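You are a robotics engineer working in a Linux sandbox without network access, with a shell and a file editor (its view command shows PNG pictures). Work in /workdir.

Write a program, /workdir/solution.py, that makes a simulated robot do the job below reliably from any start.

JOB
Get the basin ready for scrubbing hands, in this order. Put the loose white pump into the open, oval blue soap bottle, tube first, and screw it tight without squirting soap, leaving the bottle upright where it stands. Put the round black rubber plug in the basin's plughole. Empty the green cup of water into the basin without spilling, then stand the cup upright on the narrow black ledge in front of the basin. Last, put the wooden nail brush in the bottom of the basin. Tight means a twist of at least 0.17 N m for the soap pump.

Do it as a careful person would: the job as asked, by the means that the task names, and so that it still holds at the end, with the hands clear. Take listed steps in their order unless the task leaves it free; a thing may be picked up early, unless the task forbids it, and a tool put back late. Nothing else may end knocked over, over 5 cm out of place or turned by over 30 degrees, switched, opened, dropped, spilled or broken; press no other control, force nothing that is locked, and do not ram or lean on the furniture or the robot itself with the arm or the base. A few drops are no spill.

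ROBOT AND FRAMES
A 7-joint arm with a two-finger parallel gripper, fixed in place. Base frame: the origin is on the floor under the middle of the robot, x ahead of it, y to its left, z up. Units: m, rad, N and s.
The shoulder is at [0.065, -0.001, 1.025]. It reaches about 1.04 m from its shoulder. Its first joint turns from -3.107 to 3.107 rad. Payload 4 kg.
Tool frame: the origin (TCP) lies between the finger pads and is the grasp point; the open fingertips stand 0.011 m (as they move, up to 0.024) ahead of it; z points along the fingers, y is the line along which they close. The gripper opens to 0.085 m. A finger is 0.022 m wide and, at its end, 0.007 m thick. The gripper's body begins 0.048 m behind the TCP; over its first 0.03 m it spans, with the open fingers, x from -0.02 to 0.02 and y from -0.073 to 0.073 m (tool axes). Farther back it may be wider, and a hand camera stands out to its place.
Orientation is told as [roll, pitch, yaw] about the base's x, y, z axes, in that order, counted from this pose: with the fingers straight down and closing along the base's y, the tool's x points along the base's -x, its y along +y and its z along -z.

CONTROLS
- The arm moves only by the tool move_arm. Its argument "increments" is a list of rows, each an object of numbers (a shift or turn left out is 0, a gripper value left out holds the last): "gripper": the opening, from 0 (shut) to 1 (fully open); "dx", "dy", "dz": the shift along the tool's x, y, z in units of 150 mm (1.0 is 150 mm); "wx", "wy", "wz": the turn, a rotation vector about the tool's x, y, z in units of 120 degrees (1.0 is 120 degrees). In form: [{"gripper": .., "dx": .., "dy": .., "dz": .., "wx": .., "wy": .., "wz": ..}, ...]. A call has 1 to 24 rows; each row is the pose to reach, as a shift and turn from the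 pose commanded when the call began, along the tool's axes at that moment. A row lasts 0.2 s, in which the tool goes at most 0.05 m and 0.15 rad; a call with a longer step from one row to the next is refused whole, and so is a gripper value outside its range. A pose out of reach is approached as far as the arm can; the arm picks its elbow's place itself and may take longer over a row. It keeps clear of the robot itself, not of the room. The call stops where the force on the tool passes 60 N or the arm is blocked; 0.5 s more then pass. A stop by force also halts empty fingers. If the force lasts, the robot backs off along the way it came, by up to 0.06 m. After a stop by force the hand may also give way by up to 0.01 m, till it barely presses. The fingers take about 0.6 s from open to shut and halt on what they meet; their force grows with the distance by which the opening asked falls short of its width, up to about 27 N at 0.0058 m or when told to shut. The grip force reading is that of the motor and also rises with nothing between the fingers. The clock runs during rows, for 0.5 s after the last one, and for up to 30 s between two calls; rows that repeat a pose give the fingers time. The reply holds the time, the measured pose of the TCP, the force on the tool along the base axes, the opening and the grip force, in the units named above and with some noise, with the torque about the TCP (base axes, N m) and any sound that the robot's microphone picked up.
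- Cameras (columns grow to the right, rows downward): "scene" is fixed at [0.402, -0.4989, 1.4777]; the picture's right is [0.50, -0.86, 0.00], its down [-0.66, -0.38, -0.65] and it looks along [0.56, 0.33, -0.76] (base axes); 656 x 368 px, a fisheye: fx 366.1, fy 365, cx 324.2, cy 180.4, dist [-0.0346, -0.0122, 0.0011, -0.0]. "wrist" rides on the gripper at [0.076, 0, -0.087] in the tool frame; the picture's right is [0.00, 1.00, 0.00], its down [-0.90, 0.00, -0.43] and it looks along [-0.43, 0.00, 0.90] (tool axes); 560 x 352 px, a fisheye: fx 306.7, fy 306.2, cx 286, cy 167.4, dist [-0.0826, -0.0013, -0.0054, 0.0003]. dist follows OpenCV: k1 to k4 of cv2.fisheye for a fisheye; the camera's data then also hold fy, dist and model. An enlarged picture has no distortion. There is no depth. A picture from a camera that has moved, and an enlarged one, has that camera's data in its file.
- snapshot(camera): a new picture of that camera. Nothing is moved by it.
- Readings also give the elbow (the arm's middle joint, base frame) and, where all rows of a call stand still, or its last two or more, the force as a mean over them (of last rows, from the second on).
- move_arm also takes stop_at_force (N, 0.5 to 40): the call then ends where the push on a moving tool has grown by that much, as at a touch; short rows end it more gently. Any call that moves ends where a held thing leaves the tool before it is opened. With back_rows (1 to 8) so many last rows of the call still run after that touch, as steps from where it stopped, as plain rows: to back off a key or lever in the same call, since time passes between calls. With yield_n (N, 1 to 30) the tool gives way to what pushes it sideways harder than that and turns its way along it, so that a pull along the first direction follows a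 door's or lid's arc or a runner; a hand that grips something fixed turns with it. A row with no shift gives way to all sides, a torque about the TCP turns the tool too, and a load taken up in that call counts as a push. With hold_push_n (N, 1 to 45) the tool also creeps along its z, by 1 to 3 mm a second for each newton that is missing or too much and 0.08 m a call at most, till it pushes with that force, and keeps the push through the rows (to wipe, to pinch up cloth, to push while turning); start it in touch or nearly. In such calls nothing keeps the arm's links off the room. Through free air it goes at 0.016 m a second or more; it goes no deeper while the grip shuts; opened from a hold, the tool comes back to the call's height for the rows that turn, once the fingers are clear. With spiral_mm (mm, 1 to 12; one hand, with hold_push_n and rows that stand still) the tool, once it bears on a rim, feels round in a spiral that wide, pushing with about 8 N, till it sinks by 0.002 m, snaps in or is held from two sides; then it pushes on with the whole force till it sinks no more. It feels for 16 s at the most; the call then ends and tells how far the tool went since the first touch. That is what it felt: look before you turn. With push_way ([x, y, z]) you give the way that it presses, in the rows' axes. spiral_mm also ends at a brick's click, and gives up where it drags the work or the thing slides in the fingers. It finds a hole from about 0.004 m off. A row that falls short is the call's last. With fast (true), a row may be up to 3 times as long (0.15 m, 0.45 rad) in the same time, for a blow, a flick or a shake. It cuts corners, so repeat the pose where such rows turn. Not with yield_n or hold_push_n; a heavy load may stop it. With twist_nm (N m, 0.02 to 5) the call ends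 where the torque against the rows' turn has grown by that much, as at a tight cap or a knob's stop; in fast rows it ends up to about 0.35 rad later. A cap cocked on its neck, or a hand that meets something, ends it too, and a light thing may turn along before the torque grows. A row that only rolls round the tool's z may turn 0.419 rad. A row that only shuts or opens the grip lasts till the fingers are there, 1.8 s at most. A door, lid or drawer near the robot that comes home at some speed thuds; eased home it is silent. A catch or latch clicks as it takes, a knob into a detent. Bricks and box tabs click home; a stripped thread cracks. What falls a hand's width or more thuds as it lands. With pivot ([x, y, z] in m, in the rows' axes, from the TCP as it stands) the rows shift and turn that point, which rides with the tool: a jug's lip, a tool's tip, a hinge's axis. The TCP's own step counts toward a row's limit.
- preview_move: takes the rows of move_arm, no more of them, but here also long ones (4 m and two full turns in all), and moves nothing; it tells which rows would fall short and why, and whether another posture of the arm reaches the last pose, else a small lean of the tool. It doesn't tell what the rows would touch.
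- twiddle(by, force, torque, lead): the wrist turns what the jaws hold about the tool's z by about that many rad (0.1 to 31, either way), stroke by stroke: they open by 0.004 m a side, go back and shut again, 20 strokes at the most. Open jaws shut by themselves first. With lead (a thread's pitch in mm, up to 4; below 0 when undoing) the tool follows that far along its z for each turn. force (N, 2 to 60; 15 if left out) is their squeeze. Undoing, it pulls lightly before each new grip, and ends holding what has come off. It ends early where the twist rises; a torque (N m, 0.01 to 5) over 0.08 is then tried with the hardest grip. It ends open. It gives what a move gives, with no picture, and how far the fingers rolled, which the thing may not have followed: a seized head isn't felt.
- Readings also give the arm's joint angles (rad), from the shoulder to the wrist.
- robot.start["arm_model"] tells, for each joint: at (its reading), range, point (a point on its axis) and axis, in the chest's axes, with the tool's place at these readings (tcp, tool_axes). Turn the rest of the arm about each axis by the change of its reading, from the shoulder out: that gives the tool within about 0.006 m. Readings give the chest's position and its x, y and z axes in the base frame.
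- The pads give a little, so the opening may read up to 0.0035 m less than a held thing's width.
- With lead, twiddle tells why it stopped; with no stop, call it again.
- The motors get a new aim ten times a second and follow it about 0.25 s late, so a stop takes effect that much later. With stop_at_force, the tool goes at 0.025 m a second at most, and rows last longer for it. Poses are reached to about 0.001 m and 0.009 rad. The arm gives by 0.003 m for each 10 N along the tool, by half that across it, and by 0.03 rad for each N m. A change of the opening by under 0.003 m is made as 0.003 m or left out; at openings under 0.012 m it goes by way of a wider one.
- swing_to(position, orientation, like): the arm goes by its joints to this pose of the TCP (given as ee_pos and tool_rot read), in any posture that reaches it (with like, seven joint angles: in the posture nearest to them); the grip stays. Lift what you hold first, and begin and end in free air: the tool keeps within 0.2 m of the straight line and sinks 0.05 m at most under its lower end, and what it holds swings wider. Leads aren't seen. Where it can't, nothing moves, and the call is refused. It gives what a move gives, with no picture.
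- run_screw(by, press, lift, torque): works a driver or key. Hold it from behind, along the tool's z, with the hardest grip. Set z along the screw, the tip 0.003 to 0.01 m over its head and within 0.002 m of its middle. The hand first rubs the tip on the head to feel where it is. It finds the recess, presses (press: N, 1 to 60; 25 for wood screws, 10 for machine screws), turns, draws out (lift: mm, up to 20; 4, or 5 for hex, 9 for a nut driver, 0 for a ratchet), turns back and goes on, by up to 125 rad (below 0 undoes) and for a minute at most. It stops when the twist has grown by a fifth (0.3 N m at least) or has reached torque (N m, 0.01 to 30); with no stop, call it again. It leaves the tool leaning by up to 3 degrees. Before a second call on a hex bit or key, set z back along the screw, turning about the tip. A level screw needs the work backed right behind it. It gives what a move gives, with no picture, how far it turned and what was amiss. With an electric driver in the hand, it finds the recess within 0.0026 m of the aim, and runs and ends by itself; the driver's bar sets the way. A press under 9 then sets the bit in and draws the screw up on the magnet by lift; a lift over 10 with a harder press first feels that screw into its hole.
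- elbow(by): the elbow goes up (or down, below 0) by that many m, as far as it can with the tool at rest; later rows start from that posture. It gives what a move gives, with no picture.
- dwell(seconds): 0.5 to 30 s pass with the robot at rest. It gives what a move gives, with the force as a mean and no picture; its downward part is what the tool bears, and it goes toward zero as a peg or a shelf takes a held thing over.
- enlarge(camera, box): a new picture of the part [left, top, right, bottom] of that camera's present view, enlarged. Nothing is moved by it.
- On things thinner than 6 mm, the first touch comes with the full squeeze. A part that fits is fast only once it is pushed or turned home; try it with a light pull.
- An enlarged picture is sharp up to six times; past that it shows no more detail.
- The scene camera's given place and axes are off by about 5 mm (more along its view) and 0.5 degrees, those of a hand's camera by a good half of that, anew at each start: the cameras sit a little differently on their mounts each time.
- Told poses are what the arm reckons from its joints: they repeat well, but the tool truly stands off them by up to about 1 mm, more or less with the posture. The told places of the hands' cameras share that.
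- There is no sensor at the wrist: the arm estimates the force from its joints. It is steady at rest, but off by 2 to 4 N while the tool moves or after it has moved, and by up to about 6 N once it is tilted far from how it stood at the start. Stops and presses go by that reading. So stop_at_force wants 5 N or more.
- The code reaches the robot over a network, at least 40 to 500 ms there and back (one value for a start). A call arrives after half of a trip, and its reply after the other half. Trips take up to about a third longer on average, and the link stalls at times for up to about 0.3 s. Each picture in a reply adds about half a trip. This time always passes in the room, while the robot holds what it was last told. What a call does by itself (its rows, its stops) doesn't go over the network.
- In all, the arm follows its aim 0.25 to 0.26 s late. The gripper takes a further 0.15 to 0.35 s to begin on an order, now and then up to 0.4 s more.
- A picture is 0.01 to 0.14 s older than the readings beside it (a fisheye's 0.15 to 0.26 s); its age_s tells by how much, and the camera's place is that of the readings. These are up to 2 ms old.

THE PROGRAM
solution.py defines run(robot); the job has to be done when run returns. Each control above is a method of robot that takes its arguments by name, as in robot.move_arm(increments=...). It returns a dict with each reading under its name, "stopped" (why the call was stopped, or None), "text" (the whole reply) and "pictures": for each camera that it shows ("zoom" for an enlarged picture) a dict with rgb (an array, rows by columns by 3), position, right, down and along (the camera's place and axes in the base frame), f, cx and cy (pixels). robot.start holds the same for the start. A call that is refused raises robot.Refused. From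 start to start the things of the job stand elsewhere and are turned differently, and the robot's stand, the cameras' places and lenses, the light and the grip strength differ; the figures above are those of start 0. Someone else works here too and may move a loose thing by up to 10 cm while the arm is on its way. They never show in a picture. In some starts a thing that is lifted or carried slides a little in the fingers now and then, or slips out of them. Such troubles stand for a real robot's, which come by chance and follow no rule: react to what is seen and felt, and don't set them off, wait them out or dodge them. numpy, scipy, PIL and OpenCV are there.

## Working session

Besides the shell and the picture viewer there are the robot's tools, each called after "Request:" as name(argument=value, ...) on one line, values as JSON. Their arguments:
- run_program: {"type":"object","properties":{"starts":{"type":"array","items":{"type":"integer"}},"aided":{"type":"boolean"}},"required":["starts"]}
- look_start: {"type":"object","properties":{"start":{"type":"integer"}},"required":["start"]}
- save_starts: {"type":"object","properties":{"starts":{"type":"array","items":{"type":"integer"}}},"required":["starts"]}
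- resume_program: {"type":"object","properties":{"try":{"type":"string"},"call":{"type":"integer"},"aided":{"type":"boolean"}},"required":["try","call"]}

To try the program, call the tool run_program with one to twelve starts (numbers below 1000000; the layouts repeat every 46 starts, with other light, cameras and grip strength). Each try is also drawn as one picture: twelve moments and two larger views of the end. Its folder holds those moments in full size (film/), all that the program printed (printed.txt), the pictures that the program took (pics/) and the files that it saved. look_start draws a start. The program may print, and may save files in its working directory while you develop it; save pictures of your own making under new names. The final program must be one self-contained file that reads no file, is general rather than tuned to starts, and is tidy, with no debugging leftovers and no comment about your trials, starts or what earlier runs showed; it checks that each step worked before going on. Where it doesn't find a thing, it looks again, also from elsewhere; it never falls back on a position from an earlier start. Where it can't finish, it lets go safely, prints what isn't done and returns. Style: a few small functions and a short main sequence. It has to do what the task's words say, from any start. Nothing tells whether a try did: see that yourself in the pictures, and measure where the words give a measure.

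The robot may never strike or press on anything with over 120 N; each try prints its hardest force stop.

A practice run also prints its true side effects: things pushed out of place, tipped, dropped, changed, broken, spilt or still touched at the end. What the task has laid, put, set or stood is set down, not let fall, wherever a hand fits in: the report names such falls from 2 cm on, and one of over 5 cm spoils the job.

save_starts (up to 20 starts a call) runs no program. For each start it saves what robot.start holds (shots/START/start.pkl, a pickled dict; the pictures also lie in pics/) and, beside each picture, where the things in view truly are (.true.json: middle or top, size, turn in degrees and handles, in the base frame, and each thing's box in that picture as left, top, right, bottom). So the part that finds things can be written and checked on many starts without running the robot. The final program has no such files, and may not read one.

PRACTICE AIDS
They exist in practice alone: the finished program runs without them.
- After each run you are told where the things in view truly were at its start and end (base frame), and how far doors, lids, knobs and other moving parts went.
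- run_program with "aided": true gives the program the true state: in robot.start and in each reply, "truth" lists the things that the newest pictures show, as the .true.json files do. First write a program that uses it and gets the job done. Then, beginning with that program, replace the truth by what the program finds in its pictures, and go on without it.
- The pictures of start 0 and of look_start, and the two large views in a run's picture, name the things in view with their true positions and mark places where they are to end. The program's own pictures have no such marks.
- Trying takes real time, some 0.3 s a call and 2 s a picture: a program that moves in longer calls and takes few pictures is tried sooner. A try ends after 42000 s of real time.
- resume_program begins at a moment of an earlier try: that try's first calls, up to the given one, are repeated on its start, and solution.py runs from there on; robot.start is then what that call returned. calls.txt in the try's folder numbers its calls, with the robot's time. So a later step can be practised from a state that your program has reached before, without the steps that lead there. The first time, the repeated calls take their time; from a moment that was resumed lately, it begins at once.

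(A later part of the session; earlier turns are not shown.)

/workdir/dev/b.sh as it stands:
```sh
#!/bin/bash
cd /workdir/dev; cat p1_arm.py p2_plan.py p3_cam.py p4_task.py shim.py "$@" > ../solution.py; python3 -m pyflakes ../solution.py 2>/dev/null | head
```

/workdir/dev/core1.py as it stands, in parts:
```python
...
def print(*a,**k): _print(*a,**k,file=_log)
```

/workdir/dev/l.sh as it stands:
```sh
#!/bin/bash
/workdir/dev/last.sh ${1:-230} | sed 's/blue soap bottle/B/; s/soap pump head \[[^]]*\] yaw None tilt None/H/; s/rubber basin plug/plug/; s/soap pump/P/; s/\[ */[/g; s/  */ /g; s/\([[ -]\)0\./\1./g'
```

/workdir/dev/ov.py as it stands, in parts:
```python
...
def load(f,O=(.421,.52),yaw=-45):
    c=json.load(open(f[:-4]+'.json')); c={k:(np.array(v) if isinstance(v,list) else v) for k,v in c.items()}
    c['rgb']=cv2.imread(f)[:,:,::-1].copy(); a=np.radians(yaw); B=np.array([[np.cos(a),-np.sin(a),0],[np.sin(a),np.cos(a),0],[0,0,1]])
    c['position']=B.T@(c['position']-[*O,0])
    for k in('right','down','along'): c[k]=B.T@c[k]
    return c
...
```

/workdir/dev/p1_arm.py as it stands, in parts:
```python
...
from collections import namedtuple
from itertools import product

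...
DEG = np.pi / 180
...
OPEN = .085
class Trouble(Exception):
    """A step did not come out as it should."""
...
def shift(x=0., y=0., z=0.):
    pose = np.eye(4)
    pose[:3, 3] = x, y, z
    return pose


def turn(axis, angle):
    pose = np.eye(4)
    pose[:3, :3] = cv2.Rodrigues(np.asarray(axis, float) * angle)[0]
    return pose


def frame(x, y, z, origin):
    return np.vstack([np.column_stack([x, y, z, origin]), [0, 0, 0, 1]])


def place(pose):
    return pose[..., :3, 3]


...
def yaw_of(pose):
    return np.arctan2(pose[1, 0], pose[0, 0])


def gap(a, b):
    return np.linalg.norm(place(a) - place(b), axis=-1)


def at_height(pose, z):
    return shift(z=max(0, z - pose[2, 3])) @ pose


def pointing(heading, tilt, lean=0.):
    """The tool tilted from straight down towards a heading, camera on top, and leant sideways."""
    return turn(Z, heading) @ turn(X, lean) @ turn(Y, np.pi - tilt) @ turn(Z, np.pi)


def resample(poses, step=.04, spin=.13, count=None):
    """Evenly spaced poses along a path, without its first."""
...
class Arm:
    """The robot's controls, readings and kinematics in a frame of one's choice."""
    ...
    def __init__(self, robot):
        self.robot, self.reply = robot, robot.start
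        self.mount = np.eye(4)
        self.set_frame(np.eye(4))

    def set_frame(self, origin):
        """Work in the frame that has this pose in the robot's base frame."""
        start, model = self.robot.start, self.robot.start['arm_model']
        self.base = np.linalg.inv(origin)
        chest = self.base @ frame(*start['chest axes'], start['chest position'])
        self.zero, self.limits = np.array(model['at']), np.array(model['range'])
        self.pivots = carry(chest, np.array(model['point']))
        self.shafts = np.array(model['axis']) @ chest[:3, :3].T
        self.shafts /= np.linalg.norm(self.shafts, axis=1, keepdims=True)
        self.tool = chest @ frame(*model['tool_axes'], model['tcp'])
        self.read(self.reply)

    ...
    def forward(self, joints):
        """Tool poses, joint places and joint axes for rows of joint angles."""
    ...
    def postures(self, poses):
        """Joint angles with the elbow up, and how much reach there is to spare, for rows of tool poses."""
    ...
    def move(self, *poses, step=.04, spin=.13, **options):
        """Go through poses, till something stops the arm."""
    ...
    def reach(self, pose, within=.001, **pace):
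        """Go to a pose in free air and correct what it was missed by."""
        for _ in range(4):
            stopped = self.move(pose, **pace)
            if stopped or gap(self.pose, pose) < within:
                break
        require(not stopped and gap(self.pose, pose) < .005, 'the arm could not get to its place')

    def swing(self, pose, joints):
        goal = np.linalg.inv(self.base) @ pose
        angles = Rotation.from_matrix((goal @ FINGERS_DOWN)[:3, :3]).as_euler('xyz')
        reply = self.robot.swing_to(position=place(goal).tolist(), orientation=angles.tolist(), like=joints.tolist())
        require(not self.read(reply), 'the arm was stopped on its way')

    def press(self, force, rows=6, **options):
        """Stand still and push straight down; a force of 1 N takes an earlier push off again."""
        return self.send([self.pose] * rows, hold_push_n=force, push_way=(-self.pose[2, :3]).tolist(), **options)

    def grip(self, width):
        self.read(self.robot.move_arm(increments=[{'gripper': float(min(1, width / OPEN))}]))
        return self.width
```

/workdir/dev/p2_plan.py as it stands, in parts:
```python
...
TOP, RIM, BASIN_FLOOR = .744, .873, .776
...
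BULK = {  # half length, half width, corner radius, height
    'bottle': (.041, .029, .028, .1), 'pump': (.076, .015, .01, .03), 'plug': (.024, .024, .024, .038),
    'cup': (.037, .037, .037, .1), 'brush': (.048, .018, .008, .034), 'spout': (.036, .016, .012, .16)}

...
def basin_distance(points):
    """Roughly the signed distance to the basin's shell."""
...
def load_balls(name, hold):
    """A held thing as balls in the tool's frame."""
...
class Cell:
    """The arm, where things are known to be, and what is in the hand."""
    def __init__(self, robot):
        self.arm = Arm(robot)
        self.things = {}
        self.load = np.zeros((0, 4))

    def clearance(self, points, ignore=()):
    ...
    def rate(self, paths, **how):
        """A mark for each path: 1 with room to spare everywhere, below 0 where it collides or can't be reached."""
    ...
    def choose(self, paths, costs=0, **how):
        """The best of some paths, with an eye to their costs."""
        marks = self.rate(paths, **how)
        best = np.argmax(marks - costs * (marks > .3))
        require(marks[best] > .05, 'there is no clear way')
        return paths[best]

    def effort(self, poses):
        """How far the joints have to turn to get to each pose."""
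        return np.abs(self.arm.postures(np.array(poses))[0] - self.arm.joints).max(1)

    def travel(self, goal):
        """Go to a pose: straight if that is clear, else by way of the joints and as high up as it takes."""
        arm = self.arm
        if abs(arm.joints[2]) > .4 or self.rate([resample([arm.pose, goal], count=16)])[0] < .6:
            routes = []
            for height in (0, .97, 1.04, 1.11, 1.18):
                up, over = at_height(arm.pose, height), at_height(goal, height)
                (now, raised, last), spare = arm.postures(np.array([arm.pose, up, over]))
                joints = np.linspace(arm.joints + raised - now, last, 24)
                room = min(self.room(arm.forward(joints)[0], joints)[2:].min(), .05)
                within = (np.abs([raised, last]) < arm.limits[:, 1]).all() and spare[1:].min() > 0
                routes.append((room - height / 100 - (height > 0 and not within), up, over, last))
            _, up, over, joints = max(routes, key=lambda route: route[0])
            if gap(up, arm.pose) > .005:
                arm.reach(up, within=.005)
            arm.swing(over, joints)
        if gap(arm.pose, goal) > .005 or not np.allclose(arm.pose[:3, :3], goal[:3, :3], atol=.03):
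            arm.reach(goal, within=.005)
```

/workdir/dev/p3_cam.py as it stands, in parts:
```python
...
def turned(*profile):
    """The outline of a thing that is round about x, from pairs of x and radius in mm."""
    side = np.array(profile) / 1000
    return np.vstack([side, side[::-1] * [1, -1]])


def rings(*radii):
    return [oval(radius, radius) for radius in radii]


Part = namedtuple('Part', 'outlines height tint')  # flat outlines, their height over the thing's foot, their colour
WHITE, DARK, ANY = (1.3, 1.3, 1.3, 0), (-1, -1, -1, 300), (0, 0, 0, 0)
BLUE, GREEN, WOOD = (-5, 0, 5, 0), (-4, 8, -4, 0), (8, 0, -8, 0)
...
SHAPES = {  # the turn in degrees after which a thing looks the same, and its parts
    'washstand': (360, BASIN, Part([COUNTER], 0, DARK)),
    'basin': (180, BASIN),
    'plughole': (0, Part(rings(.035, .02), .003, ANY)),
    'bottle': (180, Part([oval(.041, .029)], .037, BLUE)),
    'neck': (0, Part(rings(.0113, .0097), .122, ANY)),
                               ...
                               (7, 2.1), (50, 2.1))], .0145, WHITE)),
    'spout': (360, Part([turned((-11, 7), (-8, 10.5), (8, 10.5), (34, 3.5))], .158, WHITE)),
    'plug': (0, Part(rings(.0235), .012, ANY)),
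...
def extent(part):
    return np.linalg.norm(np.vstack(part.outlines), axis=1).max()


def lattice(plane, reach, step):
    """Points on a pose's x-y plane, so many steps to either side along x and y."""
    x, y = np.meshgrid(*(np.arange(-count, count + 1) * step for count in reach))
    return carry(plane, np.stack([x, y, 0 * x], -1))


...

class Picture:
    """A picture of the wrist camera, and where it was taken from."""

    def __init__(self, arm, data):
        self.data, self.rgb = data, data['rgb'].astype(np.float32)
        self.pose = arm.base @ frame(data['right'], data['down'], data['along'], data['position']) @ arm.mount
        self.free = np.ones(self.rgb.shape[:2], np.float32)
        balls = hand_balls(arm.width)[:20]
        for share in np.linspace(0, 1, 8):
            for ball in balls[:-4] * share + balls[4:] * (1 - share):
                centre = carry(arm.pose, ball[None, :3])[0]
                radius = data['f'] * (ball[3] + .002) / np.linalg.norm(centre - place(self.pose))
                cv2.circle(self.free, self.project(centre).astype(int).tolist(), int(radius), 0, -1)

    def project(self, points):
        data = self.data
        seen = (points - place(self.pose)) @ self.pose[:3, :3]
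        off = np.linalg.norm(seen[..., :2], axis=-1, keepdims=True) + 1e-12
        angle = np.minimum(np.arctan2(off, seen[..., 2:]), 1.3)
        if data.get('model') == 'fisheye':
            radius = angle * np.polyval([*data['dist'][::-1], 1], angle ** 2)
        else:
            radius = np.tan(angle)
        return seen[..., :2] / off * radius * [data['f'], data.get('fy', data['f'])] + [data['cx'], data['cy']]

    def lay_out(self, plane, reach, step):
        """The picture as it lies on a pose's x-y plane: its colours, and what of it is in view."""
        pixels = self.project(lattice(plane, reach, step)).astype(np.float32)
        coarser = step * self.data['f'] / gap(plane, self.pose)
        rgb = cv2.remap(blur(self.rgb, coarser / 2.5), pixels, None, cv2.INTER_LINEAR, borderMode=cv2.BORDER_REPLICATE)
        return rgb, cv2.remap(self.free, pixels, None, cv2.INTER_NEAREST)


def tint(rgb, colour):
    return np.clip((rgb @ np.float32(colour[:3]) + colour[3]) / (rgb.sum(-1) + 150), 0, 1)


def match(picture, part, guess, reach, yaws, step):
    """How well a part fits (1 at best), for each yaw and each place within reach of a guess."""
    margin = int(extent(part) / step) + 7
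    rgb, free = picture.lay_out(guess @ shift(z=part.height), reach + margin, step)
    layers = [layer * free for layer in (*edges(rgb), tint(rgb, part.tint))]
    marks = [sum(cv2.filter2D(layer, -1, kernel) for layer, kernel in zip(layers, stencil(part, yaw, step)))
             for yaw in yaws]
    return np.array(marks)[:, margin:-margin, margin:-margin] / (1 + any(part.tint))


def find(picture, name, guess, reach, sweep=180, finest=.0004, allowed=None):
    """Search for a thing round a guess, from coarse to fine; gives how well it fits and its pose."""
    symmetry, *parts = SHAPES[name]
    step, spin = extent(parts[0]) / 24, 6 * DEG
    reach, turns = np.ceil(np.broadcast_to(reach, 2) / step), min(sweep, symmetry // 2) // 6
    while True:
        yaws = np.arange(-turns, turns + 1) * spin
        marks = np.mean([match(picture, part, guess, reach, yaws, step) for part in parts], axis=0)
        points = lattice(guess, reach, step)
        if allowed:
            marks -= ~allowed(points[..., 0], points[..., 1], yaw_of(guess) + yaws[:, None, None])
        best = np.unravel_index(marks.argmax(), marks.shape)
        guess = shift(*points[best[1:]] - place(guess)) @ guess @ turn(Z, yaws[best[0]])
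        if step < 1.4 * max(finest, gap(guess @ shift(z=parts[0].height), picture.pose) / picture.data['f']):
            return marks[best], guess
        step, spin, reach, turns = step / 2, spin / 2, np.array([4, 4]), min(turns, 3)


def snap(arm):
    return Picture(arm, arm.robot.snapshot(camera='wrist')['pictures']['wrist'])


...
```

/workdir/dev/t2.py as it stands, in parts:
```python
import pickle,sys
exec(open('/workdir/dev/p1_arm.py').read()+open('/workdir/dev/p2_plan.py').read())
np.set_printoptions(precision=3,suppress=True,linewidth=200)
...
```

```bash
cd /workdir/dev && python3 - <<'E'
s=open('p1_arm.py').read()
s=s.replace('''def at_height(pose, z):
    return shift(z=max(0, z - pose[2, 3])) @ pose
''','''def at_least(pose, x=-np.inf, z=-np.inf):
    return shift(max(0, x - pose[0, 3]), 0, max(0, z - pose[2, 3])) @ pose


def wrap(angle, period=2 * np.pi):
    return (angle + period / 2) % period - period / 2


def headings(step):
    return np.arange(0, 360, step) * DEG
''')
s=s.replace('''        """Work in the frame that has this pose in the robot's base frame."""
        start, model = self.robot.start, self.robot.start['arm_model']
        self.base = np.linalg.inv(origin)
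''','''        """Go on in the frame that has this pose in the present one."""
        start, model = self.robot.start, self.robot.start['arm_model']
        self.base = np.linalg.inv(origin) @ self.base
''').replace("self.mount = np.eye(4)\n","self.base, self.mount = np.eye(4), np.eye(4)\n")
open('p1_arm.py','w').write(s)

s=open('p2_plan.py').read()
s=s.replace("""'brush': (.048, .018, .008, .034), 'spout': (.036, .016, .012, .16)}""","""'brush': (.048, .018, .008, .034), 'neck': (.013, .013, .013, .122),
    'spout': (.036, .016, .012, .16)}""")
s=s.replace("best = np.argmax(marks - costs * (marks > .3))","best = np.argmax(np.where(marks > .3, 9 + marks - costs, marks))")
a=s.index("    def travel(")
s=s[:a]+'''    def detour(self, goal):
        """The best places to begin and end a swing to a goal: high enough up and far enough from the wall."""
        arm, routes = self.arm, []
        for left, height in product((-1, -.08, .02), (0, .97, 1.04, 1.11)):
            poses = np.array([arm.pose, at_least(arm.pose, left, height), at_least(goal, left, height), goal])
            stops, spare = arm.postures(poses)
            stops[:2] += arm.joints - stops[0]
            joints = np.vstack([np.linspace(*stops[i:i + 2], count) for i, count in enumerate((5, 24, 5))])
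            room = self.room(arm.forward(joints)[0], joints)
            risk = (np.minimum(room - .04, 0) ** 2).sum() * 100 + gap(poses[::2], poses[1::2]).sum() / 10
            within = (np.abs(stops[1:]) < arm.limits[:, 1]).all() and spare[1:].min() > 0
            routes.append((risk + 9 * (not within), room[6:28].min(), poses[1], poses[2], stops[2]))
        _, room, *route = min(routes, key=lambda route: route[0])
        require(room > 0, 'there is no clear way')
        return route

    def travel(self, goal):
        """Go to a pose: straight if that is clear, else by way of the joints."""
        arm = self.arm
        if abs(arm.joints[2]) > .4 or self.rate([resample([arm.pose, goal], count=16)])[0] < .6:
            begin, end, joints = self.detour(goal)
            if gap(begin, arm.pose) > .005:
                arm.reach(begin, within=.005)
            arm.swing(end, joints)
        if gap(arm.pose, goal) > .005 or not np.allclose(arm.pose[:3, :3], goal[:3, :3], atol=.03):
            arm.reach(goal, within=.005)
'''
open('p2_plan.py','w').write(s)

s=open('p3_cam.py').read()
a=s.index("    def project(self"); b=s.index("    def lay_out(")
s=s[:a]+s[b:]
s=s.replace("class Picture:",'''def project(lens, pose, points):
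    """Where a camera at a pose sees points."""
    seen = (points - place(pose)) @ pose[:3, :3]
    off = np.linalg.norm(seen[..., :2], axis=-1, keepdims=True) + 1e-12
    angle = np.minimum(np.arctan2(off, seen[..., 2:]), 1.3)
    fisheye = lens.get('model') == 'fisheye'
    radius = angle * np.polyval([*lens['dist'][::-1], 1], angle ** 2) if fisheye else np.tan(angle)
    return seen[..., :2] / off * radius * [lens['f'], lens.get('fy', lens['f'])] + [lens['cx'], lens['cy']]


class Picture:''').replace("self.project(centre)","project(data, self.pose, centre)").replace("self.project(lattice(","project(self.data, self.pose, lattice(")
s=s.replace("""    'spout': (360, Part([turned((-11, 7), (-8, 10.5), (8, 10.5), (34, 3.5))], .158, WHITE)),""","""    'spout': (360, Part([turned((-11, 7), (-8, 10.5), (8, 10.5), (34, 3.5))], .158, WHITE),
              Part(rings(.0142), .133, ANY)),""")
a=s.index("def snap(")
s=s[:a]+'''# ---------------------------------------------------------------- looking

CAMERA = shift(.076, 0, -.087) @ turn(Z, 90 * DEG) @ turn(X, -25.5 * DEG)
ON_COUNTER = shift(z=TOP)
SURVEYS = [(.17, -.3, 90), (.4, -.33, 150), (-.02, -.26, 60), (.3, -.25, 30)]  # x, y, heading
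SURE = {'bottle': .4, 'pump': .4, 'plug': .4, 'cup': .35, 'brush': .45, 'plughole': .4, 'neck': .5, 'spout': .3}


def snap(arm):
    return Picture(arm, arm.robot.snapshot(camera='wrist')['pictures']['wrist'])


def zoom(arm, point, radius):
    """An enlarged picture of what lies within a radius of a point."""
    lens, camera = arm.robot.start['pictures']['wrist'], arm.pose @ CAMERA
    size = np.array(lens['rgb'].shape[1::-1])
    middle = np.clip(project(lens, camera, point), 20, size - 20)
    half = lens['f'] * np.arctan2(radius, np.linalg.norm(point - place(camera)))
    box = np.r_[np.maximum(middle - half, 0), np.minimum(middle + half, size)]
    return Picture(arm, arm.robot.enlarge(camera='wrist', box=box.astype(int).tolist())['pictures']['zoom'])


def go_over(cell, point, distance, heading=None, radius=0., tilt=0):
    """Bring the camera over a point, as straight as the room allows and with the basin out of the way."""
    options = np.array(list(product((0, .06), headings(15), np.array([0, -15, 15, -30, 30]) * DEG)))
    cameras = np.array([shift(*point) @ pointing(way, tilt * DEG + slant) @ shift(z=-distance - more) @ turn(Z, np.pi / 2)
                        for more, way, slant in options])
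    views, shares = cameras @ np.linalg.inv(CAMERA), np.linspace(.1, 1, 12)[:, None]
    sights = point + shares[..., None] * (place(cameras) - point)
    hidden = (basin_distance(sights) < radius * (1 - shares)).any(0)
    turning = cell.effort(views) / 5 if heading is None else np.abs(wrap(options[:, 1] - heading)) / 2
    cell.travel(cell.choose(views[:, None], costs=turning + 2 * hidden + np.abs(options) @ [8, 0, 3])[0])
    cell.arm.robot.dwell(seconds=.5)


def look_at(cell, name, guess, heading=None):
    """Look for a thing from above a guess; gives its pose, or None, and the picture."""
    size = extent(SHAPES[name][1])
    point = place(guess) + Z * BULK.get(name, [0])[-1]
    go_over(cell, point, .21, heading, size)
    picture = zoom(cell.arm, point, size + .03)
    mark, pose = find(picture, name, shift(*place(guess)), .03, finest=.0002)
    return (pose if mark > SURE[name] else None), picture


def on_counter(x, y, _):
    return (x > -.27) & (x < .57) & (y > np.where(x > .25, -.56, -.32)) & (y < np.where(x > .2, -.06, -.13))


def survey(cell, names, spot=0):
    """Note roughly where things stand on the counter."""
    x, y, heading = SURVEYS[spot % len(SURVEYS)]
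    go_over(cell, np.array([x, y, TOP]), .45, heading * DEG, tilt=-10)
    picture = snap(cell.arm)
    for name in names:
        mark, pose = find(picture, name, ON_COUNTER @ shift(.15, -.31), (.42, .25), finest=.002, allowed=on_counter)
        if mark > .7 * SURE[name]:
            cell.things[name] = pose


def locate(cell, name):
    """Note exactly where a thing is, searching for it if need be; gives the picture that shows it."""
    for spot in range(len(SURVEYS) + 1):
        for _ in range(2 if name in cell.things else 0):
            guess = cell.things[name]
            pose, picture = look_at(cell, name, guess)
            if pose is None:
                break
            cell.things[name] = pose
            if gap(pose, guess) < .012:
                return picture
        survey(cell, [name], spot)
    raise Trouble(f'the {name} is nowhere to be seen')


def before_robot(x, y, yaw):
    """Whether a basin at that place in the base frame would have the robot in front of it."""
    return np.hypot(x + .65 * np.sin(yaw), y - .65 * np.cos(yaw)) < .35


def find_washstand(cell):
    """Set the frame roughly, and find the plughole."""
    arm = cell.arm
    for camera in ('wrist', 'scene', 'wrist', 'wrist'):
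        arm.set_frame(arm.base)
        picture = Picture(arm, arm.robot.snapshot(camera=camera)['pictures'][camera])
        mark, pose = find(picture, 'washstand', ON_COUNTER, 1, finest=.004, allowed=before_robot)
        if mark > .15:
            arm.set_frame(shift(z=-TOP) @ pose)
            hole, _ = look_at(cell, 'plughole', shift(z=BASIN_FLOOR - .004))
            if hole is not None:
                return hole
        elif camera == 'scene':
            arm.move(shift(*(place(arm.pose) - arm.pivots[1]) * [-.2, -.2, 0]) @ arm.pose @ turn(Z, 60 * DEG), stop_at_force=12)
    raise Trouble('the basin is nowhere to be seen')


def get_bearings(cell):
    """Find the basin, and correct the camera's place by how the plughole seems to move as the hand goes round it."""
    arm, hole = cell.arm, find_washstand(cell)
    sightings = [look_at(cell, 'plughole', hole, heading * DEG) for heading in (0, 90, 180)]
    require(all(pose is not None for pose, _ in sightings), 'the plughole is not seen clearly')
    terms = np.vstack([np.c_[np.eye(2), -picture.pose[:2, :2]] for _, picture in sightings])
    solution = np.linalg.lstsq(terms, np.ravel([pose[:2, 3] for pose, _ in sightings]), rcond=None)[0]
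    arm.mount = arm.mount @ shift(*solution[2:])
    go_over(cell, np.array([0, -.05, RIM]), .36, 90 * DEG, tilt=10)
    mark, basin = find(snap(arm), 'basin', ON_COUNTER, .06, sweep=12, finest=.001)
    require(mark > .35, 'the basin is not seen clearly')
    arm.set_frame(shift(z=-TOP) @ basin)
    cell.things['plughole'] = np.linalg.inv(shift(z=-TOP) @ basin) @ shift(*solution[:2], hole[2, 3])
'''
open('p3_cam.py','w').write(s)
E
cat > p4_task.py <<'E'


# ---------------------------------------------------------------- taking and putting

def approach(grasp, back=.06, up=.06):
    """The way in to a grasp: from above and behind it."""
    before = grasp @ shift(z=-back)
    return [shift(z=up) @ before, shift(z=up / 2) @ before, before, grasp @ shift(z=-back / 2), grasp]


def plan_grasp(cell, name, grasps, costs, opening, uses):
    """The best grasp (given in the thing's frame) with which the thing can also be used."""
    paths = np.array([approach(cell.things[name] @ grasp) for grasp in grasps])
    marks = cell.rate(paths, width=opening, ignore=[name])
    best, best_mark = None, -np.inf
    for i in np.argsort(costs - marks)[:24]:
        if marks[i] > .05 and marks[i] - costs[i] > best_mark:
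            hold = np.linalg.inv(grasps[i])
            mark = min(marks[i], *(cell.rate(use(hold), width=opening, ignore=[name]).max() + .1 for use in uses))
            if mark > .05 and mark - costs[i] > best_mark:
                best, best_mark = i, mark - costs[i]
    require(best is not None, f'there is no way to take the {name}')
    return grasps[best]


def still_there(cell, name):
    mark, pose = find(snap(cell.arm), name, cell.things[name], .02, sweep=18, finest=.001)
    return mark > .6 * SURE[name] and gap(pose, cell.things[name]) < .008


def take(cell, name, grasps, costs, opening, widths, uses):
    """Grip a thing, watching on the way in that it stays where it is; gives its pose in the tool's frame."""
    arm = cell.arm
    for watchful in (True, True, True, False):
        locate(cell, name)
        path = approach(cell.things[name] @ plan_grasp(cell, name, grasps, costs, opening, uses))
        cell.travel(path[0])
        arm.grip(opening)
        arrived = all((not watchful or still_there(cell, name)) and not arm.move(pose, step=.025, stop_at_force=12)
                      for pose in path[2:])
        if arrived and widths[0] < arm.grip(0) < widths[1]:
            hold = np.linalg.inv(arm.pose) @ cell.things.pop(name)
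            cell.load, cell.source = load_balls(name, hold), arm.pose
            return hold
        arm.grip(opening)
        arm.move(*path[np.argmin(gap(np.array(path), arm.pose))::-1], step=.025)
    raise Trouble(f'the {name} cannot be gripped')


def bring(cell, paths, costs=0):
    """Carry what is held to the beginning of the best of some paths; gives that path."""
    path = cell.choose(paths, costs=costs + cell.effort(paths[:, 0]) / 30, load=cell.load[:0])
    cell.travel(path[0])
    return path


def set_down(arm, force=4):
    require(not arm.press(force), 'what was held has not been set down')
    arm.press(1, rows=3)


def let_go(cell, opening, back=.06, up=.06):
    cell.arm.grip(opening)
    cell.load = cell.load[:0]
    cell.arm.move(*approach(cell.arm.pose, back, up)[::-1], step=.025)


def free_hand(cell):
    """Put back what is still held, and get clear."""
    arm = cell.arm
    arm.press(1, rows=3)
    if len(cell.load) and arm.grip(0) > .002:
        arm.move(shift(z=np.clip(1.06 - arm.pose[2, 3], .01, .13)) @ arm.pose, step=.02)
        cell.travel(at_least(cell.source, z=cell.source[2, 3] + .15))
        arm.move(shift(z=.015) @ cell.source, step=.025, stop_at_force=10)
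        set_down(arm)
    let_go(cell, min(OPEN, max(arm.width + .025, .045)), back=.03, up=np.clip(1 - arm.pose[2, 3], 0, .1))


# ---------------------------------------------------------------- the pump

NECK, PRESS, STROKE = .122, 34, 130 * DEG
COLLAR = shift(-.0345, 0, .0145)


def locate_top(cell, name):
    """Note where the bottle is, and its open neck or the pump's spout."""
    mark, pose = find(locate(cell, 'bottle'), name, cell.things['bottle'], .012, finest=.0001)
    require(mark > SURE[name], f"the bottle's {name} is not to be seen")
    cell.things[name] = pose


def pump_paths(cell, hold):
    """Ways down into the bottle's neck, each ending with the collar on the rim."""
    neck = shift(*place(cell.things['neck']) + Z * (NECK + .009))
    ends = [neck @ turn(Z, heading) @ turn(Y, 90 * DEG) @ np.linalg.inv(hold @ COLLAR) for heading in headings(10)]
    return np.array([[shift(z=z) @ end for z in (.125, .06, 0)] for end in ends])


def insert_pump(cell):
    arm = cell.arm
    locate_top(cell, 'neck')
    options = [(tilt, flip) for tilt in (40, 30, 50, 20, 10) for flip in (0, 180)]
    grasps = np.array([COLLAR @ pointing(0, tilt * DEG) @ turn(Z, flip * DEG) @ shift(z=-.0145) for tilt, flip in options])
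    costs = np.array([abs(tilt - 40) / 60 + flip / 600 for tilt, flip in options])
    hold = take(cell, 'pump', grasps, costs, .05, (.024, .032), [lambda hold: pump_paths(cell, hold)])
    zz(cell, 'pump', hold)
    arm.reach(shift(z=.03) @ arm.pose, within=.005, step=.01)
    arm.reach(shift(z=.2) @ arm.pose, within=.005)
    zz(cell, 'pump', hold)
    path = bring(cell, pump_paths(cell, hold))
    arm.reach(path[0])
    zz(cell, 'pump', hold)
    require(not arm.move(shift(z=.012) @ path[-1], step=.015, stop_at_force=10), 'the tube does not go in')
    for spiral in (3, 5, 7):
        arm.reach(shift(z=.004) @ path[-1], within=.0004, step=.015)
        zz(cell, 'pump', hold)
        arm.press(6, rows=3, spiral_mm=spiral)
        if .005 < path[-1][2, 3] - arm.pose[2, 3] < .014:
            cell.things['spout'] = cell.things.pop('neck')
            return let_go(cell, .05)
    raise Trouble('the collar does not go over the neck')


def twist_head(cell, angle, force):
    """Turn the pump clockwise by its head, with the fingertips pressing on its collar; gives how the bottle turned."""
    arm, before = cell.arm, yaw_of(cell.things['bottle'])
    grasps = [cell.things['spout'] @ shift(z=.157) @ pointing(side, 0) for side in (0, np.pi)]
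    paths = np.array([[grasp @ turn(Z, part) for part in np.linspace(0, angle, 5)] for grasp in grasps])
    path = cell.choose(paths, costs=cell.effort(paths[:, 0]) / 10, width=.045, ignore=['spout'])
    cell.travel(shift(z=.05) @ path[0])
    arm.grip(.045)
    require(not arm.move(shift(z=.004) @ path[0], step=.02, stop_at_force=12), "the fingers miss the pump's head")
    arm.reach(path[0], within=.0006)
    width = arm.grip(0)
    require(.017 < width < .025, "the pump's head is not between the fingers")
    if force:
        arm.grip(width + .0035)
        arm.press(8)
        arm.grip(0)
        arm.press(force)
    arm.move(arm.pose @ turn(Z, angle), spin=.14, **({'hold_push_n': force} if force else {}))
    if force:
        arm.press(1)
    let_go(cell, .045, up=0)
    locate_top(cell, 'spout')
    return angle / 2 + wrap(before - yaw_of(cell.things['bottle']) - angle / 2, np.pi)


def tighten_pump(cell):
    """Turn the pump till the pressed-down bottle slips round with it, which takes about twice the twist asked."""
    locate_top(cell, 'spout')
    slips = []
    while not slips or slips[-1] < 45 * DEG:
        require(len(slips) < 10, 'the pump does not come tight')
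        slips.append(twist_head(cell, STROKE, PRESS))
    while abs(sum(slips)) > 12 * DEG:
        require(len(slips) < 14, 'the bottle does not turn back')
        slips.append(twist_head(cell, max(-sum(slips), -STROKE), 0))


# ---------------------------------------------------------------- the plug

def plug_paths(cell, hold):
    ends = [cell.things['plughole'] @ turn(Z, heading) @ np.linalg.inv(hold) for heading in headings(15)]
    return np.array([[shift(z=.15) @ end @ shift(z=-.02), shift(z=.08) @ end, shift(z=.014) @ end] for end in ends])


def put_plug(cell):
    arm = cell.arm
    options = [(heading, tilt) for heading in headings(15) for tilt in np.array([0, 12, 24, 36, 48]) * DEG]
    grasps = np.array([turn(Z, heading) @ shift(.006 * np.sin(tilt), 0, .0135 + .011 * np.sin(tilt))
                       @ pointing(0, tilt) @ shift(z=-.024) for heading, tilt in options])
    costs = np.array([tilt + .4 * abs(np.sin(heading)) for heading, tilt in options])
    hold = take(cell, 'plug', grasps, costs, .04, (.003, .026), [lambda hold: plug_paths(cell, hold)])
    zz(cell, 'plug', hold)
    arm.reach(approach(arm.pose)[2], within=.005)
    arm.reach(shift(z=.14) @ arm.pose, within=.005)
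    path = bring(cell, plug_paths(cell, hold))
    arm.move(path[1], step=.025)
    arm.reach(path[2], step=.025)
    zz(cell, 'plug', hold)
    set_down(arm, 15)
    let_go(cell, .04, back=0, up=.1)
    cell.things['plug'] = cell.things['plughole']
    locate(cell, 'plug')
    require(gap(cell.things['plug'], cell.things['plughole']) < .003, 'the plug does not sit in the plughole')


# ---------------------------------------------------------------- the cup

CUP_RADIUS, CUP_HEIGHT, CARRY = .037, .1, .16


def pour_paths(cell, hold, start):
    """Ways from a pose to the basin, with the cup upright, and on to tip it about its lip."""
    facing, shares = np.arctan2(-hold[2, 1], -hold[2, 0]) + np.pi, np.linspace(0, 1, 9)
    lips = np.linalg.inv([hold @ turn(Z, facing + way * DEG) @ shift(CUP_RADIUS, 0, CUP_HEIGHT) for way in range(-90, 91, 30)])
    tips = np.array([[shift(*spot) @ turn(Z, heading + share * veer * DEG) @ turn(Y, share * 112 * DEG) for share in shares]
                     for spot in ((.03, -.03, .92), (.05, -.055, .95)) for heading in headings(30) for veer in (-50, 0, 50)])
    tippings = (tips[:, None] @ lips[:, None]).reshape(-1, len(shares), 4, 4)
    tippings = tippings[np.argsort(tippings[:, 0, 2, 3] - cell.rate(tippings[:, ::2], width=.07, load=cell.load[:0]))[:40]]
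    return np.array([[*resample([start, at_least(tipping[0], z=start[2, 3])], count=8), *tipping] for tipping in tippings])


def ledge_paths(hold):
    spots = [shift(x, -.245, TOP) @ turn(Z, heading) for x in (.11, .14, .17, .2) for heading in headings(15)]
    return np.array([[shift(z=CARRY) @ end, shift(z=.08) @ end, *approach(end)] for end in spots @ np.linalg.inv(hold)])


def empty_cup(cell):
    arm = cell.arm
    options = [(heading, tilt) for heading in headings(15) for tilt in np.array([45, 55, 65, 75]) * DEG]
    grasps = np.array([shift(z=.072) @ pointing(heading, tilt) @ shift(z=-.008) for heading, tilt in options])
    costs = np.array([abs(tilt - 55 * DEG) / 2 for _, tilt in options])
    lifted = lambda hold: shift(z=CARRY) @ cell.things['cup'] @ np.linalg.inv(hold)
    hold = take(cell, 'cup', grasps, costs, OPEN, (.055, .076), [lambda hold: pour_paths(cell, hold, lifted(hold)), ledge_paths])
    zz(cell, 'cup', hold)
    arm.reach(shift(z=CARRY) @ arm.pose, within=.005, step=.02)
    zz(cell, 'cup', hold)
    paths = pour_paths(cell, hold, arm.pose)
    path = cell.choose(paths, costs=paths[:, 8, 2, 3] * 2, load=cell.load[:0])
    require(not arm.move(*path[:9], step=.02, spin=.07), 'the cup does not get to the basin')
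    zz(cell, 'cup', hold)
    stopped = arm.move(*path[9:11], spin=.08) or arm.move(*path[11:], spin=.03)
    arm.robot.dwell(seconds=2)
    zz(cell, 'cup', hold)
    arm.move(*path[np.argmin(gap(path, arm.pose)):6:-1])
    require(not stopped, 'the cup cannot be tipped')
    path = bring(cell, ledge_paths(hold))
    arm.reach(shift(z=.016) @ path[-1], step=.025)
    zz(cell, 'cup', hold)
    set_down(arm)
    cell.things['cup'] = shift(*(arm.pose @ hold)[:2, 3], TOP)
    let_go(cell, OPEN)
    picture = locate(cell, 'cup')
    x, y, _ = place(cell.things['cup'])
    require(abs(x) < .23 and abs(y + .243) < .03, 'the cup does not stand on the ledge')
    bottom, _ = picture.lay_out(cell.things['cup'] @ shift(z=.01), (10, 10), .0015)
    require(tint(bottom, GREEN).mean() > .4, 'there is still water in the cup')


# ---------------------------------------------------------------- the brush

def brush_paths(hold):
    spots = [shift(.07 * np.cos(round_), .06 * np.sin(round_) - .006, BASIN_FLOOR + .005) @ turn(Z, round_ + side) @ turn(X, lean)
             for round_ in np.array([20, 0, -25, -50, 160, 180, 205, 230]) * DEG
             for side in (90 * DEG, -90 * DEG) for lean in (0, .2, -.2)]
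    return np.array([[shift(z=.15) @ end, shift(z=.08) @ end, shift(z=.018) @ end] for end in spots @ np.linalg.inv(hold)])


def put_brush(cell):
    arm = cell.arm
    options = list(product((0, 180), (0, 15, -15), (0, 15, -15, 30, -30, 45, 60), (0, 12, -12, 24, -24, 34, -34), (0, .02, -.02)))
    grasps = np.array([shift(along, 0, .021 + abs(lean) / 5000) @ pointing((side + skew) * DEG, tilt * DEG, lean * DEG) @ shift(z=-.013)
                       for side, skew, tilt, lean, along in options])
    costs = np.abs(options) @ [0, .01, .003, .01, 3]
    hold = take(cell, 'brush', grasps, costs, .052, (.03, .047), [brush_paths])
    zz(cell, 'brush', hold)
    require(not arm.move(shift(z=.005) @ arm.pose, *approach(arm.pose, up=.14)[2::-1]), 'the brush is not lifted')
    path = bring(cell, brush_paths(hold))
    arm.reach(path[-1], step=.025)
    zz(cell, 'brush', hold)
    set_down(arm)
    cell.things['brush'] = shift(*(arm.pose @ hold)[:2, 3], BASIN_FLOOR + .005)
    let_go(cell, .052, back=0, up=.15)
    locate(cell, 'brush')
    require((np.abs(cell.things['brush'][:2, 3]) < (.11, .08)).all(), 'the brush does not lie in the bottom of the basin')


# ---------------------------------------------------------------- the job

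STEPS = [  # what to do, what to look over first, what it achieves
    (get_bearings, [], 'find the basin'),
    (insert_pump, ['bottle', 'pump', 'plug', 'cup', 'brush'], 'put the pump into the bottle'),
    (tighten_pump, [], 'screw the pump tight'),
    (put_plug, ['plug', 'cup', 'brush'], 'plug the basin'),
    (empty_cup, ['cup', 'brush'], 'empty the cup and stand it on the ledge'),
    (put_brush, ['brush'], 'put the brush in the basin')]


def attempt(cell, step, loose):
    """Carry out a step, beginning afresh after a mishap; tells whether it got done."""
    for _ in range(4):
        try:
            if loose:
                survey(cell, loose)
            step(cell)
            return True
        except (Trouble, cell.arm.robot.Refused) as trouble:
            print(f'{step.__name__}: {trouble}')
            with suppress(Trouble, cell.arm.robot.Refused):
                free_hand(cell)
    return False


def run(robot):
    cell = Cell(robot)
    for done, (step, loose, _) in enumerate(STEPS):
        if not attempt(cell, step, loose):
            print('Not done:', '; '.join(aim for *_, aim in STEPS[done:]))
            return
    with suppress(Trouble, robot.Refused):
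        survey(cell, [])
E
python3 - <<'E'
import re
s=open('/workdir/dev/p1_arm.py').read()
s=s.replace("from itertools import product","from contextlib import suppress\nfrom itertools import product")
open('/workdir/dev/p1_arm.py','w').write(s)
s=open('/workdir/dev/p2_plan.py').read()
s=s.replace("        self.load = np.zeros((0, 4))\n","        self.load, self.source = np.zeros((0, 4)), None\n")
open('/workdir/dev/p2_plan.py','w').write(s)
s=open('/workdir/dev/p3_cam.py').read()
s=s.replace("""            cell.things[name] = pose
            if gap(pose, guess) < .012:
                return picture""","""            cell.things[name] = find(picture, 'ring', pose, 0)[1] if name == 'plug' else pose
            if gap(pose, guess) < .012:
                return picture""").replace("[:, margin:-margin, margin:-margin]","[:, margin:-margin, margin:-margin]").replace("np.array([4, 4]), min(turns, 3)","np.minimum(2 * reach, 4), min(turns, 3)")
open('/workdir/dev/p3_cam.py','w').write(s)
E
cat > shim.py <<'E'


# ---- dev shim
import traceback,sys,pickle,time
np.set_printoptions(precision=4,suppress=True,linewidth=250)
_log=open('log.txt','w',buffering=1)
def log(*a): print(*a,file=_log)
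TRUE={}; CELL=[]; KEEP=[]
NAMES={'blue soap bottle':'bottle','soap pump':'pump','rubber basin plug':'plug','plastic cup':'cup','nail brush':'brush','plughole':'plughole','white basin':'basin','soap pump head':'head'}
def note(r):
    tr=r.get('truth') or []
    if isinstance(tr,dict): tr=tr.get('things',[])
    for t in tr:
        if t['name'] in NAMES: TRUE[NAMES[t['name']]]=dict(t,t=r.get('t'))
    return r
def stack(skip=()):
    f=sys._getframe(2); names=[]
    while f and f.f_code.co_name not in('run','attempt') and len(names)<6: names.append(f.f_code.co_name); f=f.f_back
    return '<'.join(n for n in names if n not in('send','move','<genexpr>','<listcomp>'))[:26]
_read=Arm.read
SKIP=('t','ee_pos','tool_rot','wrist_force','moment','gripper_width','gripper_force','joint angles','elbow','chest position','chest axes',"joints allow a turn about the tool's z of",'mean force','truth','stops so far')
def read(self,r):
    out=_read(self,r)
    extra=[l[:130] for l in r.get('text','').split('\n') if l.split(':')[0] not in SKIP and l]
    log('m',stack(),r['t'],place(self.pose),'q',self.joints.round(1),'F',self.force.round(0),'w',self.width,r['gripper_force'],extra or '')
    return out
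Arm.read=read
def true_pose(cell,name):
    t=TRUE[{'spout':'pump','neck':'bottle','ring':'plug','washstand':'basin'}.get(name,name)]; P=cell.arm.base@shift(*t.get('centre',t.get('top')))@turn(Z,t.get('yaw',0)*DEG)
    if name=='spout': P=P@turn(Z,-90*DEG)
    if name=='pump':
        h=place(cell.arm.base@shift(*TRUE['head']['centre']))-place(P); a=yaw_of(P)+np.pi/2
        if np.cos(a)*h[0]+np.sin(a)*h[1]>0: a+=np.pi
        P=shift(*place(P))@turn(Z,a)@shift(-.0125)
    return P,t
_find=find
def find(picture,name,guess,reach,*a,**k):
    t0=time.time(); m,P=_find(picture,name,guess,reach,*a,**k); e=''
    try:
        T,t=true_pose(CELL[0],name); sym=SHAPES[name][0]*DEG
        e='err %s %.0f  z %.3f tilt %s @%s'%(((place(P)-place(T))[:2]*1000).round(1),wrap(yaw_of(P)-yaw_of(T),sym)/DEG if sym else 0,T[2,3],t.get('tilt'),t['t'])
    except KeyError: pass
    log('  f',stack(),name,'%.2f'%m,place(P)[:2],'%.0f'%(yaw_of(P)/DEG),'off %.1f'%(gap(P,guess)*1000),e,'%.1fs'%(time.time()-t0))
    return m,P
def zz(cell,name,hold):
    arm=cell.arm; P=arm.pose@hold; note(arm.robot.snapshot(camera='wrist')); rec=dict(name=name,hold=hold,tool=arm.pose,width=arm.width,base=arm.base,mount=arm.mount,true=dict(TRUE),things=dict(cell.things))
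    rec['wrist']=LAST['pictures']['wrist']
    if name=='pump': rec['zoom']=zoom(arm,place(P@shift(z=.0145)),.085).data
    KEEP.append(rec); t=TRUE.get(name)
    if t:
        c=P@{'pump':shift(.0125,0,.0145),'plug':shift(z=.019),'cup':shift(z=.05),'brush':shift(z=.017)}[name]
        d=(place(arm.base@shift(*t['centre']))-place(c))*1000; ax=c[:3,0] if name=='pump' else c[:3,2]
        log('  H',name,'in tool',(d@arm.pose[:3,:3]).round(1),'world',d.round(1),'tilt',t.get('tilt'),'expected %.0f'%np.degrees(np.arccos(min(1,abs(ax[2])))),'@',t['t'],LAST['t'])
LAST={}
class Spy:
    def __init__(s,r): s.r=r; s.start=r.start; s.Refused=r.Refused
    def __getattr__(s,k):
        def call(**kw):
            r=getattr(s.r,k)(**kw)
            if k in('snapshot','enlarge'): note(r); LAST.clear(); LAST.update(r)
            return r
        return call
_init=Cell.__init__
def init(self,robot): _init(self,robot); CELL[:]=[self]
Cell.__init__=init
_require=require
def require(c,why):
    if not c: log('!!',why,stack())
    _require(c,why)
_attempt=attempt
def attempt(cell,step,loose):
    log('=====',step.__name__); return _attempt(cell,step,loose)
_run=run
def run(robot):
    note(robot.start)
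    try: _run(Spy(robot))
    except Exception as e: log('FAILED',traceback.format_exc()); print('FAILED',repr(e))
    pickle.dump(KEEP,open('keep.pkl','wb'))
E
./b.sh; cat > t11.py <<'E'
import pickle
exec(''.join(open(f).read() for f in('p1_arm.py','p2_plan.py','p3_cam.py','p4_task.py')))
class R: pass
r=R(); r.start=pickle.load(open('../shots/0/start.pkl','rb')); a=Arm(r); d=r.start['pictures']['wrist']
print((np.linalg.inv(a.pose)@frame(d['right'],d['down'],d['along'],d['position'])).round(3)); print(CAMERA.round(3))
E
python3 t11.py
```

```text
[[-0.    -0.903 -0.43   0.076]
 [ 1.    -0.001  0.001  0.   ]
 [-0.001 -0.43   0.903 -0.088]
 [ 0.     0.     0.     1.   ]]
[[ 0.    -0.903 -0.431  0.076]
 [ 1.     0.     0.     0.   ]
 [ 0.    -0.431  0.903 -0.087]
 [ 0.     0.     0.     1.   ]]
```

Request:
run_program(starts=[100], aided=true)

```text
start 100: the program ran to its end; ended at 62 s after 40 calls; force stops 0; side effects: soap bottle/cap is still touched; picture: runs/027_start100/film.png
truly, at the start (base frame, m): blue soap bottle middle [0.254, 0.405, 0.805], turned -51.0 degrees; rubber basin plug middle [0.382, 0.256, 0.763], turned 143.0 degrees; plughole top [0.419, 0.585, 0.772], turned -45.0 degrees; plastic cup middle [0.436, 0.115, 0.794], turned -37.0 degrees; white basin middle [0.421, 0.591, 0.808], turned -45.0 degrees; basin ledge top [0.249, 0.419, 0.744], turned -45.0 degrees; nail brush middle [0.17, 0.499, 0.761], turned -34.0 degrees; basin top [0.421, 0.591, 0.78], turned -45.0 degrees; soap pump middle [0.299, 0.391, 0.758], turned 26.0 degrees; soap pump head middle [0.328, 0.314, 0.755], slid to -0.0 (shut 0.0, open 0.011)
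truly, at the end (base frame, m): blue soap bottle middle [0.254, 0.405, 0.805], turned -51.0 degrees; rubber basin plug middle [0.382, 0.256, 0.763], turned 143.0 degrees; plastic cup middle [0.436, 0.115, 0.794], turned -37.0 degrees; white basin middle [0.421, 0.591, 0.808], turned -45.0 degrees; basin ledge top [0.249, 0.419, 0.744], turned -45.0 degrees; nail brush middle [0.17, 0.499, 0.761], turned -34.0 degrees; soap pump middle [0.299, 0.391, 0.758], turned 26.0 degrees; soap pump head middle [0.328, 0.314, 0.756], slid to -0.0 (shut 0.0, open 0.011); tap knob middle [0.497, 0.661, 1.034], turned to 0.0 degrees (shut 0.0, open 90.0)
truly, parts that move: soap pump head slides from 0 (shut) to 11 (open) mm: -0 at the start, -0 to -0 on the way, -0 at the end; tap knob turns from 0 (shut) to 90 (open) degrees: 0 at the start, 0 to 0 on the way, 0 at the end
FAILED KeyError('t')
```

```bash
cd /workdir/dev && sed -i "s/LAST\['t'\])/LAST.get('t'))/" shim.py && ./b.sh && ./l.sh 200
```

```text
runs/027_start100
Fri Jan 1 13:34:31 UTC 2027
m set_frame<__init__<__init_ .0 [.2163 .3075 1.1794] q [1.2 .1 .1 1.4 -. 1.7 2.1] F [. . .] w .0852 .0 
===== get_bearings
m set_frame<find_washstand<g .0 [.2163 .3075 1.1794] q [1.2 .1 .1 1.4 -. 1.7 2.1] F [. . .] w .0852 .0 
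 f find_washstand<get_bearing washstand .51 [.4161 .5913] -45 off 723.0 err [-4.9 .3] 0 z .808 tilt 0 @None 2.5s
m set_frame<find_washstand<g .0 [.0594 -.3419 1.1794] q [1.2 .1 .1 1.4 -. 1.7 2.1] F [. . .] w .0852 .0 
m reach<travel<go_over<look_ 5.7 [.0279 -.0154 .8705] q [.9 .8 .2 1.2 -.7 .9 1.4] F [. -. -.] w .0852 .0 
 f look_at<find_washstand<get plughole .78 [.0038 -.0007] 0 off 3.9 err [-2.7 1.6] 0 z .772 tilt None @None .1s
m reach<travel<go_over<look_ 10.6 [-.0182 -.0227 .8709] q [1.7 1.1 1.2 1.1 -.7 1.1 -.8] F [-1. -. -1.] w .0852 .1 
 f look_at<get_bearings plughole .78 [.0066 -.0024] 0 off 3.2 err [. -.] 0 z .772 tilt None @None .1s
m reach<travel<go_over<look_ 13.0 [.0198 -.0232 .8708] q [1.7 1.1 1.2 1.2 -.7 1. -.7] F [-. -1. -1.] w .0852 .1 
m swing<travel<go_over<look_ 16.7 [.0195 -.0318 .8712] q [1.1 .7 . 1.5 .2 .5 -.5] F [-. -2. -1.] w .0852 .1 
m reach<travel<go_over<look_ 17.5 [.005 -.032 .8695] q [1.1 .7 . 1.5 .2 .5 -.5] F [. -1. -1.] w .0852 .1 
 f look_at<get_bearings plughole .74 [.0062 -.0013] 0 off 2.4 err [-.3 1.1] 0 z .772 tilt None @None .1s
m reach<travel<go_over<look_ 22.0 [.0335 -.0008 .8716] q [.5 1.2 -.9 .8 .4 1.3 1.4] F [-. -. 1.] w .0852 .0 
 f look_at<get_bearings plughole .77 [.0035 -.0005] 0 off .4 err [-3.1 1.8] 0 z .772 tilt None @None .1s
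m swing<travel<go_over<get_b 29.8 [.0003 -.1237 1.1131] q [1.2 .2 -. 1.6 .4 .8 -.6] F [-1. -2. -1.] w .0852 .1 
 f get_bearings basin .64 [.0026 .0039] 0 off 4.7 err [-1.1 .6] 0 z .808 tilt 0 @None .4s
m set_frame<get_bearings 29.8 [-.0023 -.1276 1.1131] q [1.2 .2 -. 1.6 .4 .8 -.6] F [-1. -2. -1.] w .0852 .1 
===== insert_pump
m reach<travel<go_over<surve 33.4 [.1702 -.2722 1.0821] q [.8 . . 1.8 -. 1.1 . ] F [-1. -. .] w .0852 .1 
 f survey bottle .59 [.0014 -.2519] 0 off 159.6 err [-13.1 -1.7] 6 z .805 tilt 0 @None 1.1s
 f survey pump .68 [.0664 -.2308] 162 off 115.2 err [-1.7 1.6] 1 z .758 tilt 90 @None 1.1s
 f survey plug 1.09 [.2078 -.264 ] 0 off 73.9 err [-2.6 1.1] 0 z .763 tilt 0 @None .2s
 f survey cup .49 [.3443 -.3239] 0 off 194.7 err [-4. 2.7] 0 z .794 tilt 0 @None .1s
 f survey brush .92 [-.1167 -.2418] 12 off 275.2 err [-5.3 1.3] 1 z .761 tilt 0 @None 1.0s
m reach<travel<go_over<look_ 40.6 [.0287 -.2664 .9413] q [.8 .3 -.1 2. -.6 .7 1.4] F [-1. . -1.] w .0852 .2 
 f look_at<locate<locate_top< bottle .59 [.0116 -.249 ] -2 off 10.7 err [-2.9 1.3] 4 z .805 tilt 0 @None .3s
 f locate_top<insert_pump neck 1.13 [.0121 -.2506] -2 off 1.7 err [-2.4 -.4] 0 z .805 tilt 0 @None .0s
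m reach<travel<go_over<look_ 43.7 [.12 -.2456 .8617] q [.1 .7 -.5 2. -.7 .7 2.2] F [. 1. -1.] w .0852 .0 
 f look_at<locate<take<insert pump .74 [.0661 -.2323] 160 off 1.5 err [-2. .1] -0 z .758 tilt 90 @None .8s
m reach<travel<take<insert_p 47.8 [.1192 -.2455 1.1099] q [. .3 -.5 1.6 -.6 1.3 1.7] F [-. -. -.] w .0852 .0 
m swing<travel<take<insert_p 49.8 [.1434 -.2597 1.1103] q [.3 .2 -. 1.7 -.7 1.4 1.8] F [-1. -1. -1.] w .0852 .1 
m reach<travel<take<insert_p 51.5 [.1443 -.2594 .8751] q [.3 .6 -.1 2. -.9 .9 2.4] F [. -. -1.] w .0852 .0 
m grip<take<insert_pump 52.8 [.1439 -.2596 .8754] q [.3 .6 -.1 2. -.9 .9 2.4] F [. -. -.] w .0504 .1 
 f still_there<take<insert_pu pump .75 [.0653 -.232 ] 160 off .8 err [-2.7 .4] -0 z .758 tilt 90 @None .2s
m take<insert_pump 56.1 [.1441 -.2598 .8153] q [.2 .7 -.1 2.1 -1. .7 2.6] F [1. . -1.] w .05 .1 
 f still_there<take<insert_pu pump .74 [.0653 -.232 ] 160 off .8 err [-2.7 .4] -0 z .758 tilt 90 @None .2s
m take<insert_pump 58.1 [.1257 -.254 .7924] q [.3 .8 -.2 2.1 -1.1 .7 2.6] F [1. 1. -.] w .05 .1 
 f still_there<take<insert_pu pump .78 [.0661 -.2323] 160 off .0 err [-2. .1] -0 z .758 tilt 90 @None .2s
m take<insert_pump 60.4 [.1071 -.2467 .7694] q [.3 .8 -.2 2.1 -1.2 .6 2.7] F [-. -. -.] w .05 .1 
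m grip<take<insert_pump 62.1 [.1074 -.2464 .7696] q [.3 .8 -.2 2.1 -1.2 .6 2.7] F [-. -1. -.] w .0276 31.8 
FAILED Traceback (most recent call last):
 File "solution.py", line 963, in run
 try: _run(Spy(robot))
 ~~~~^^^^^^^^^^^^
 File "solution.py", line 883, in run
 if not attempt(cell, step, loose):
 ~~~~~~~^^^^^^^^^^^^^^^^^^^
 File "solution.py", line 959, in attempt
 log('=====',step.__name__); return _attempt(cell,step,loose)
 ~~~~~~~~^^^^^^^^^^^^^^^^^
 File "solution.py", line 871, in attempt
 step(cell)
 ~~~~^^^^^^
 File "solution.py", line 690, in insert_pump
 zz(cell, 'pump', hold)
 ~~^^^^^^^^^^^^^^^^^^^^
 File "solution.py", line 940, in zz
 log(' H',name,'in tool',(d@arm.pose[:3,:3]).round(1),'world',d.round(1),'tilt',t.get('tilt'),'expected %.0f'%np.degrees(np.arccos(min(1,abs(ax[2])))),'@',t['t'],LAST['t'])
 ~~~~^^^^^
KeyError: 't'
```

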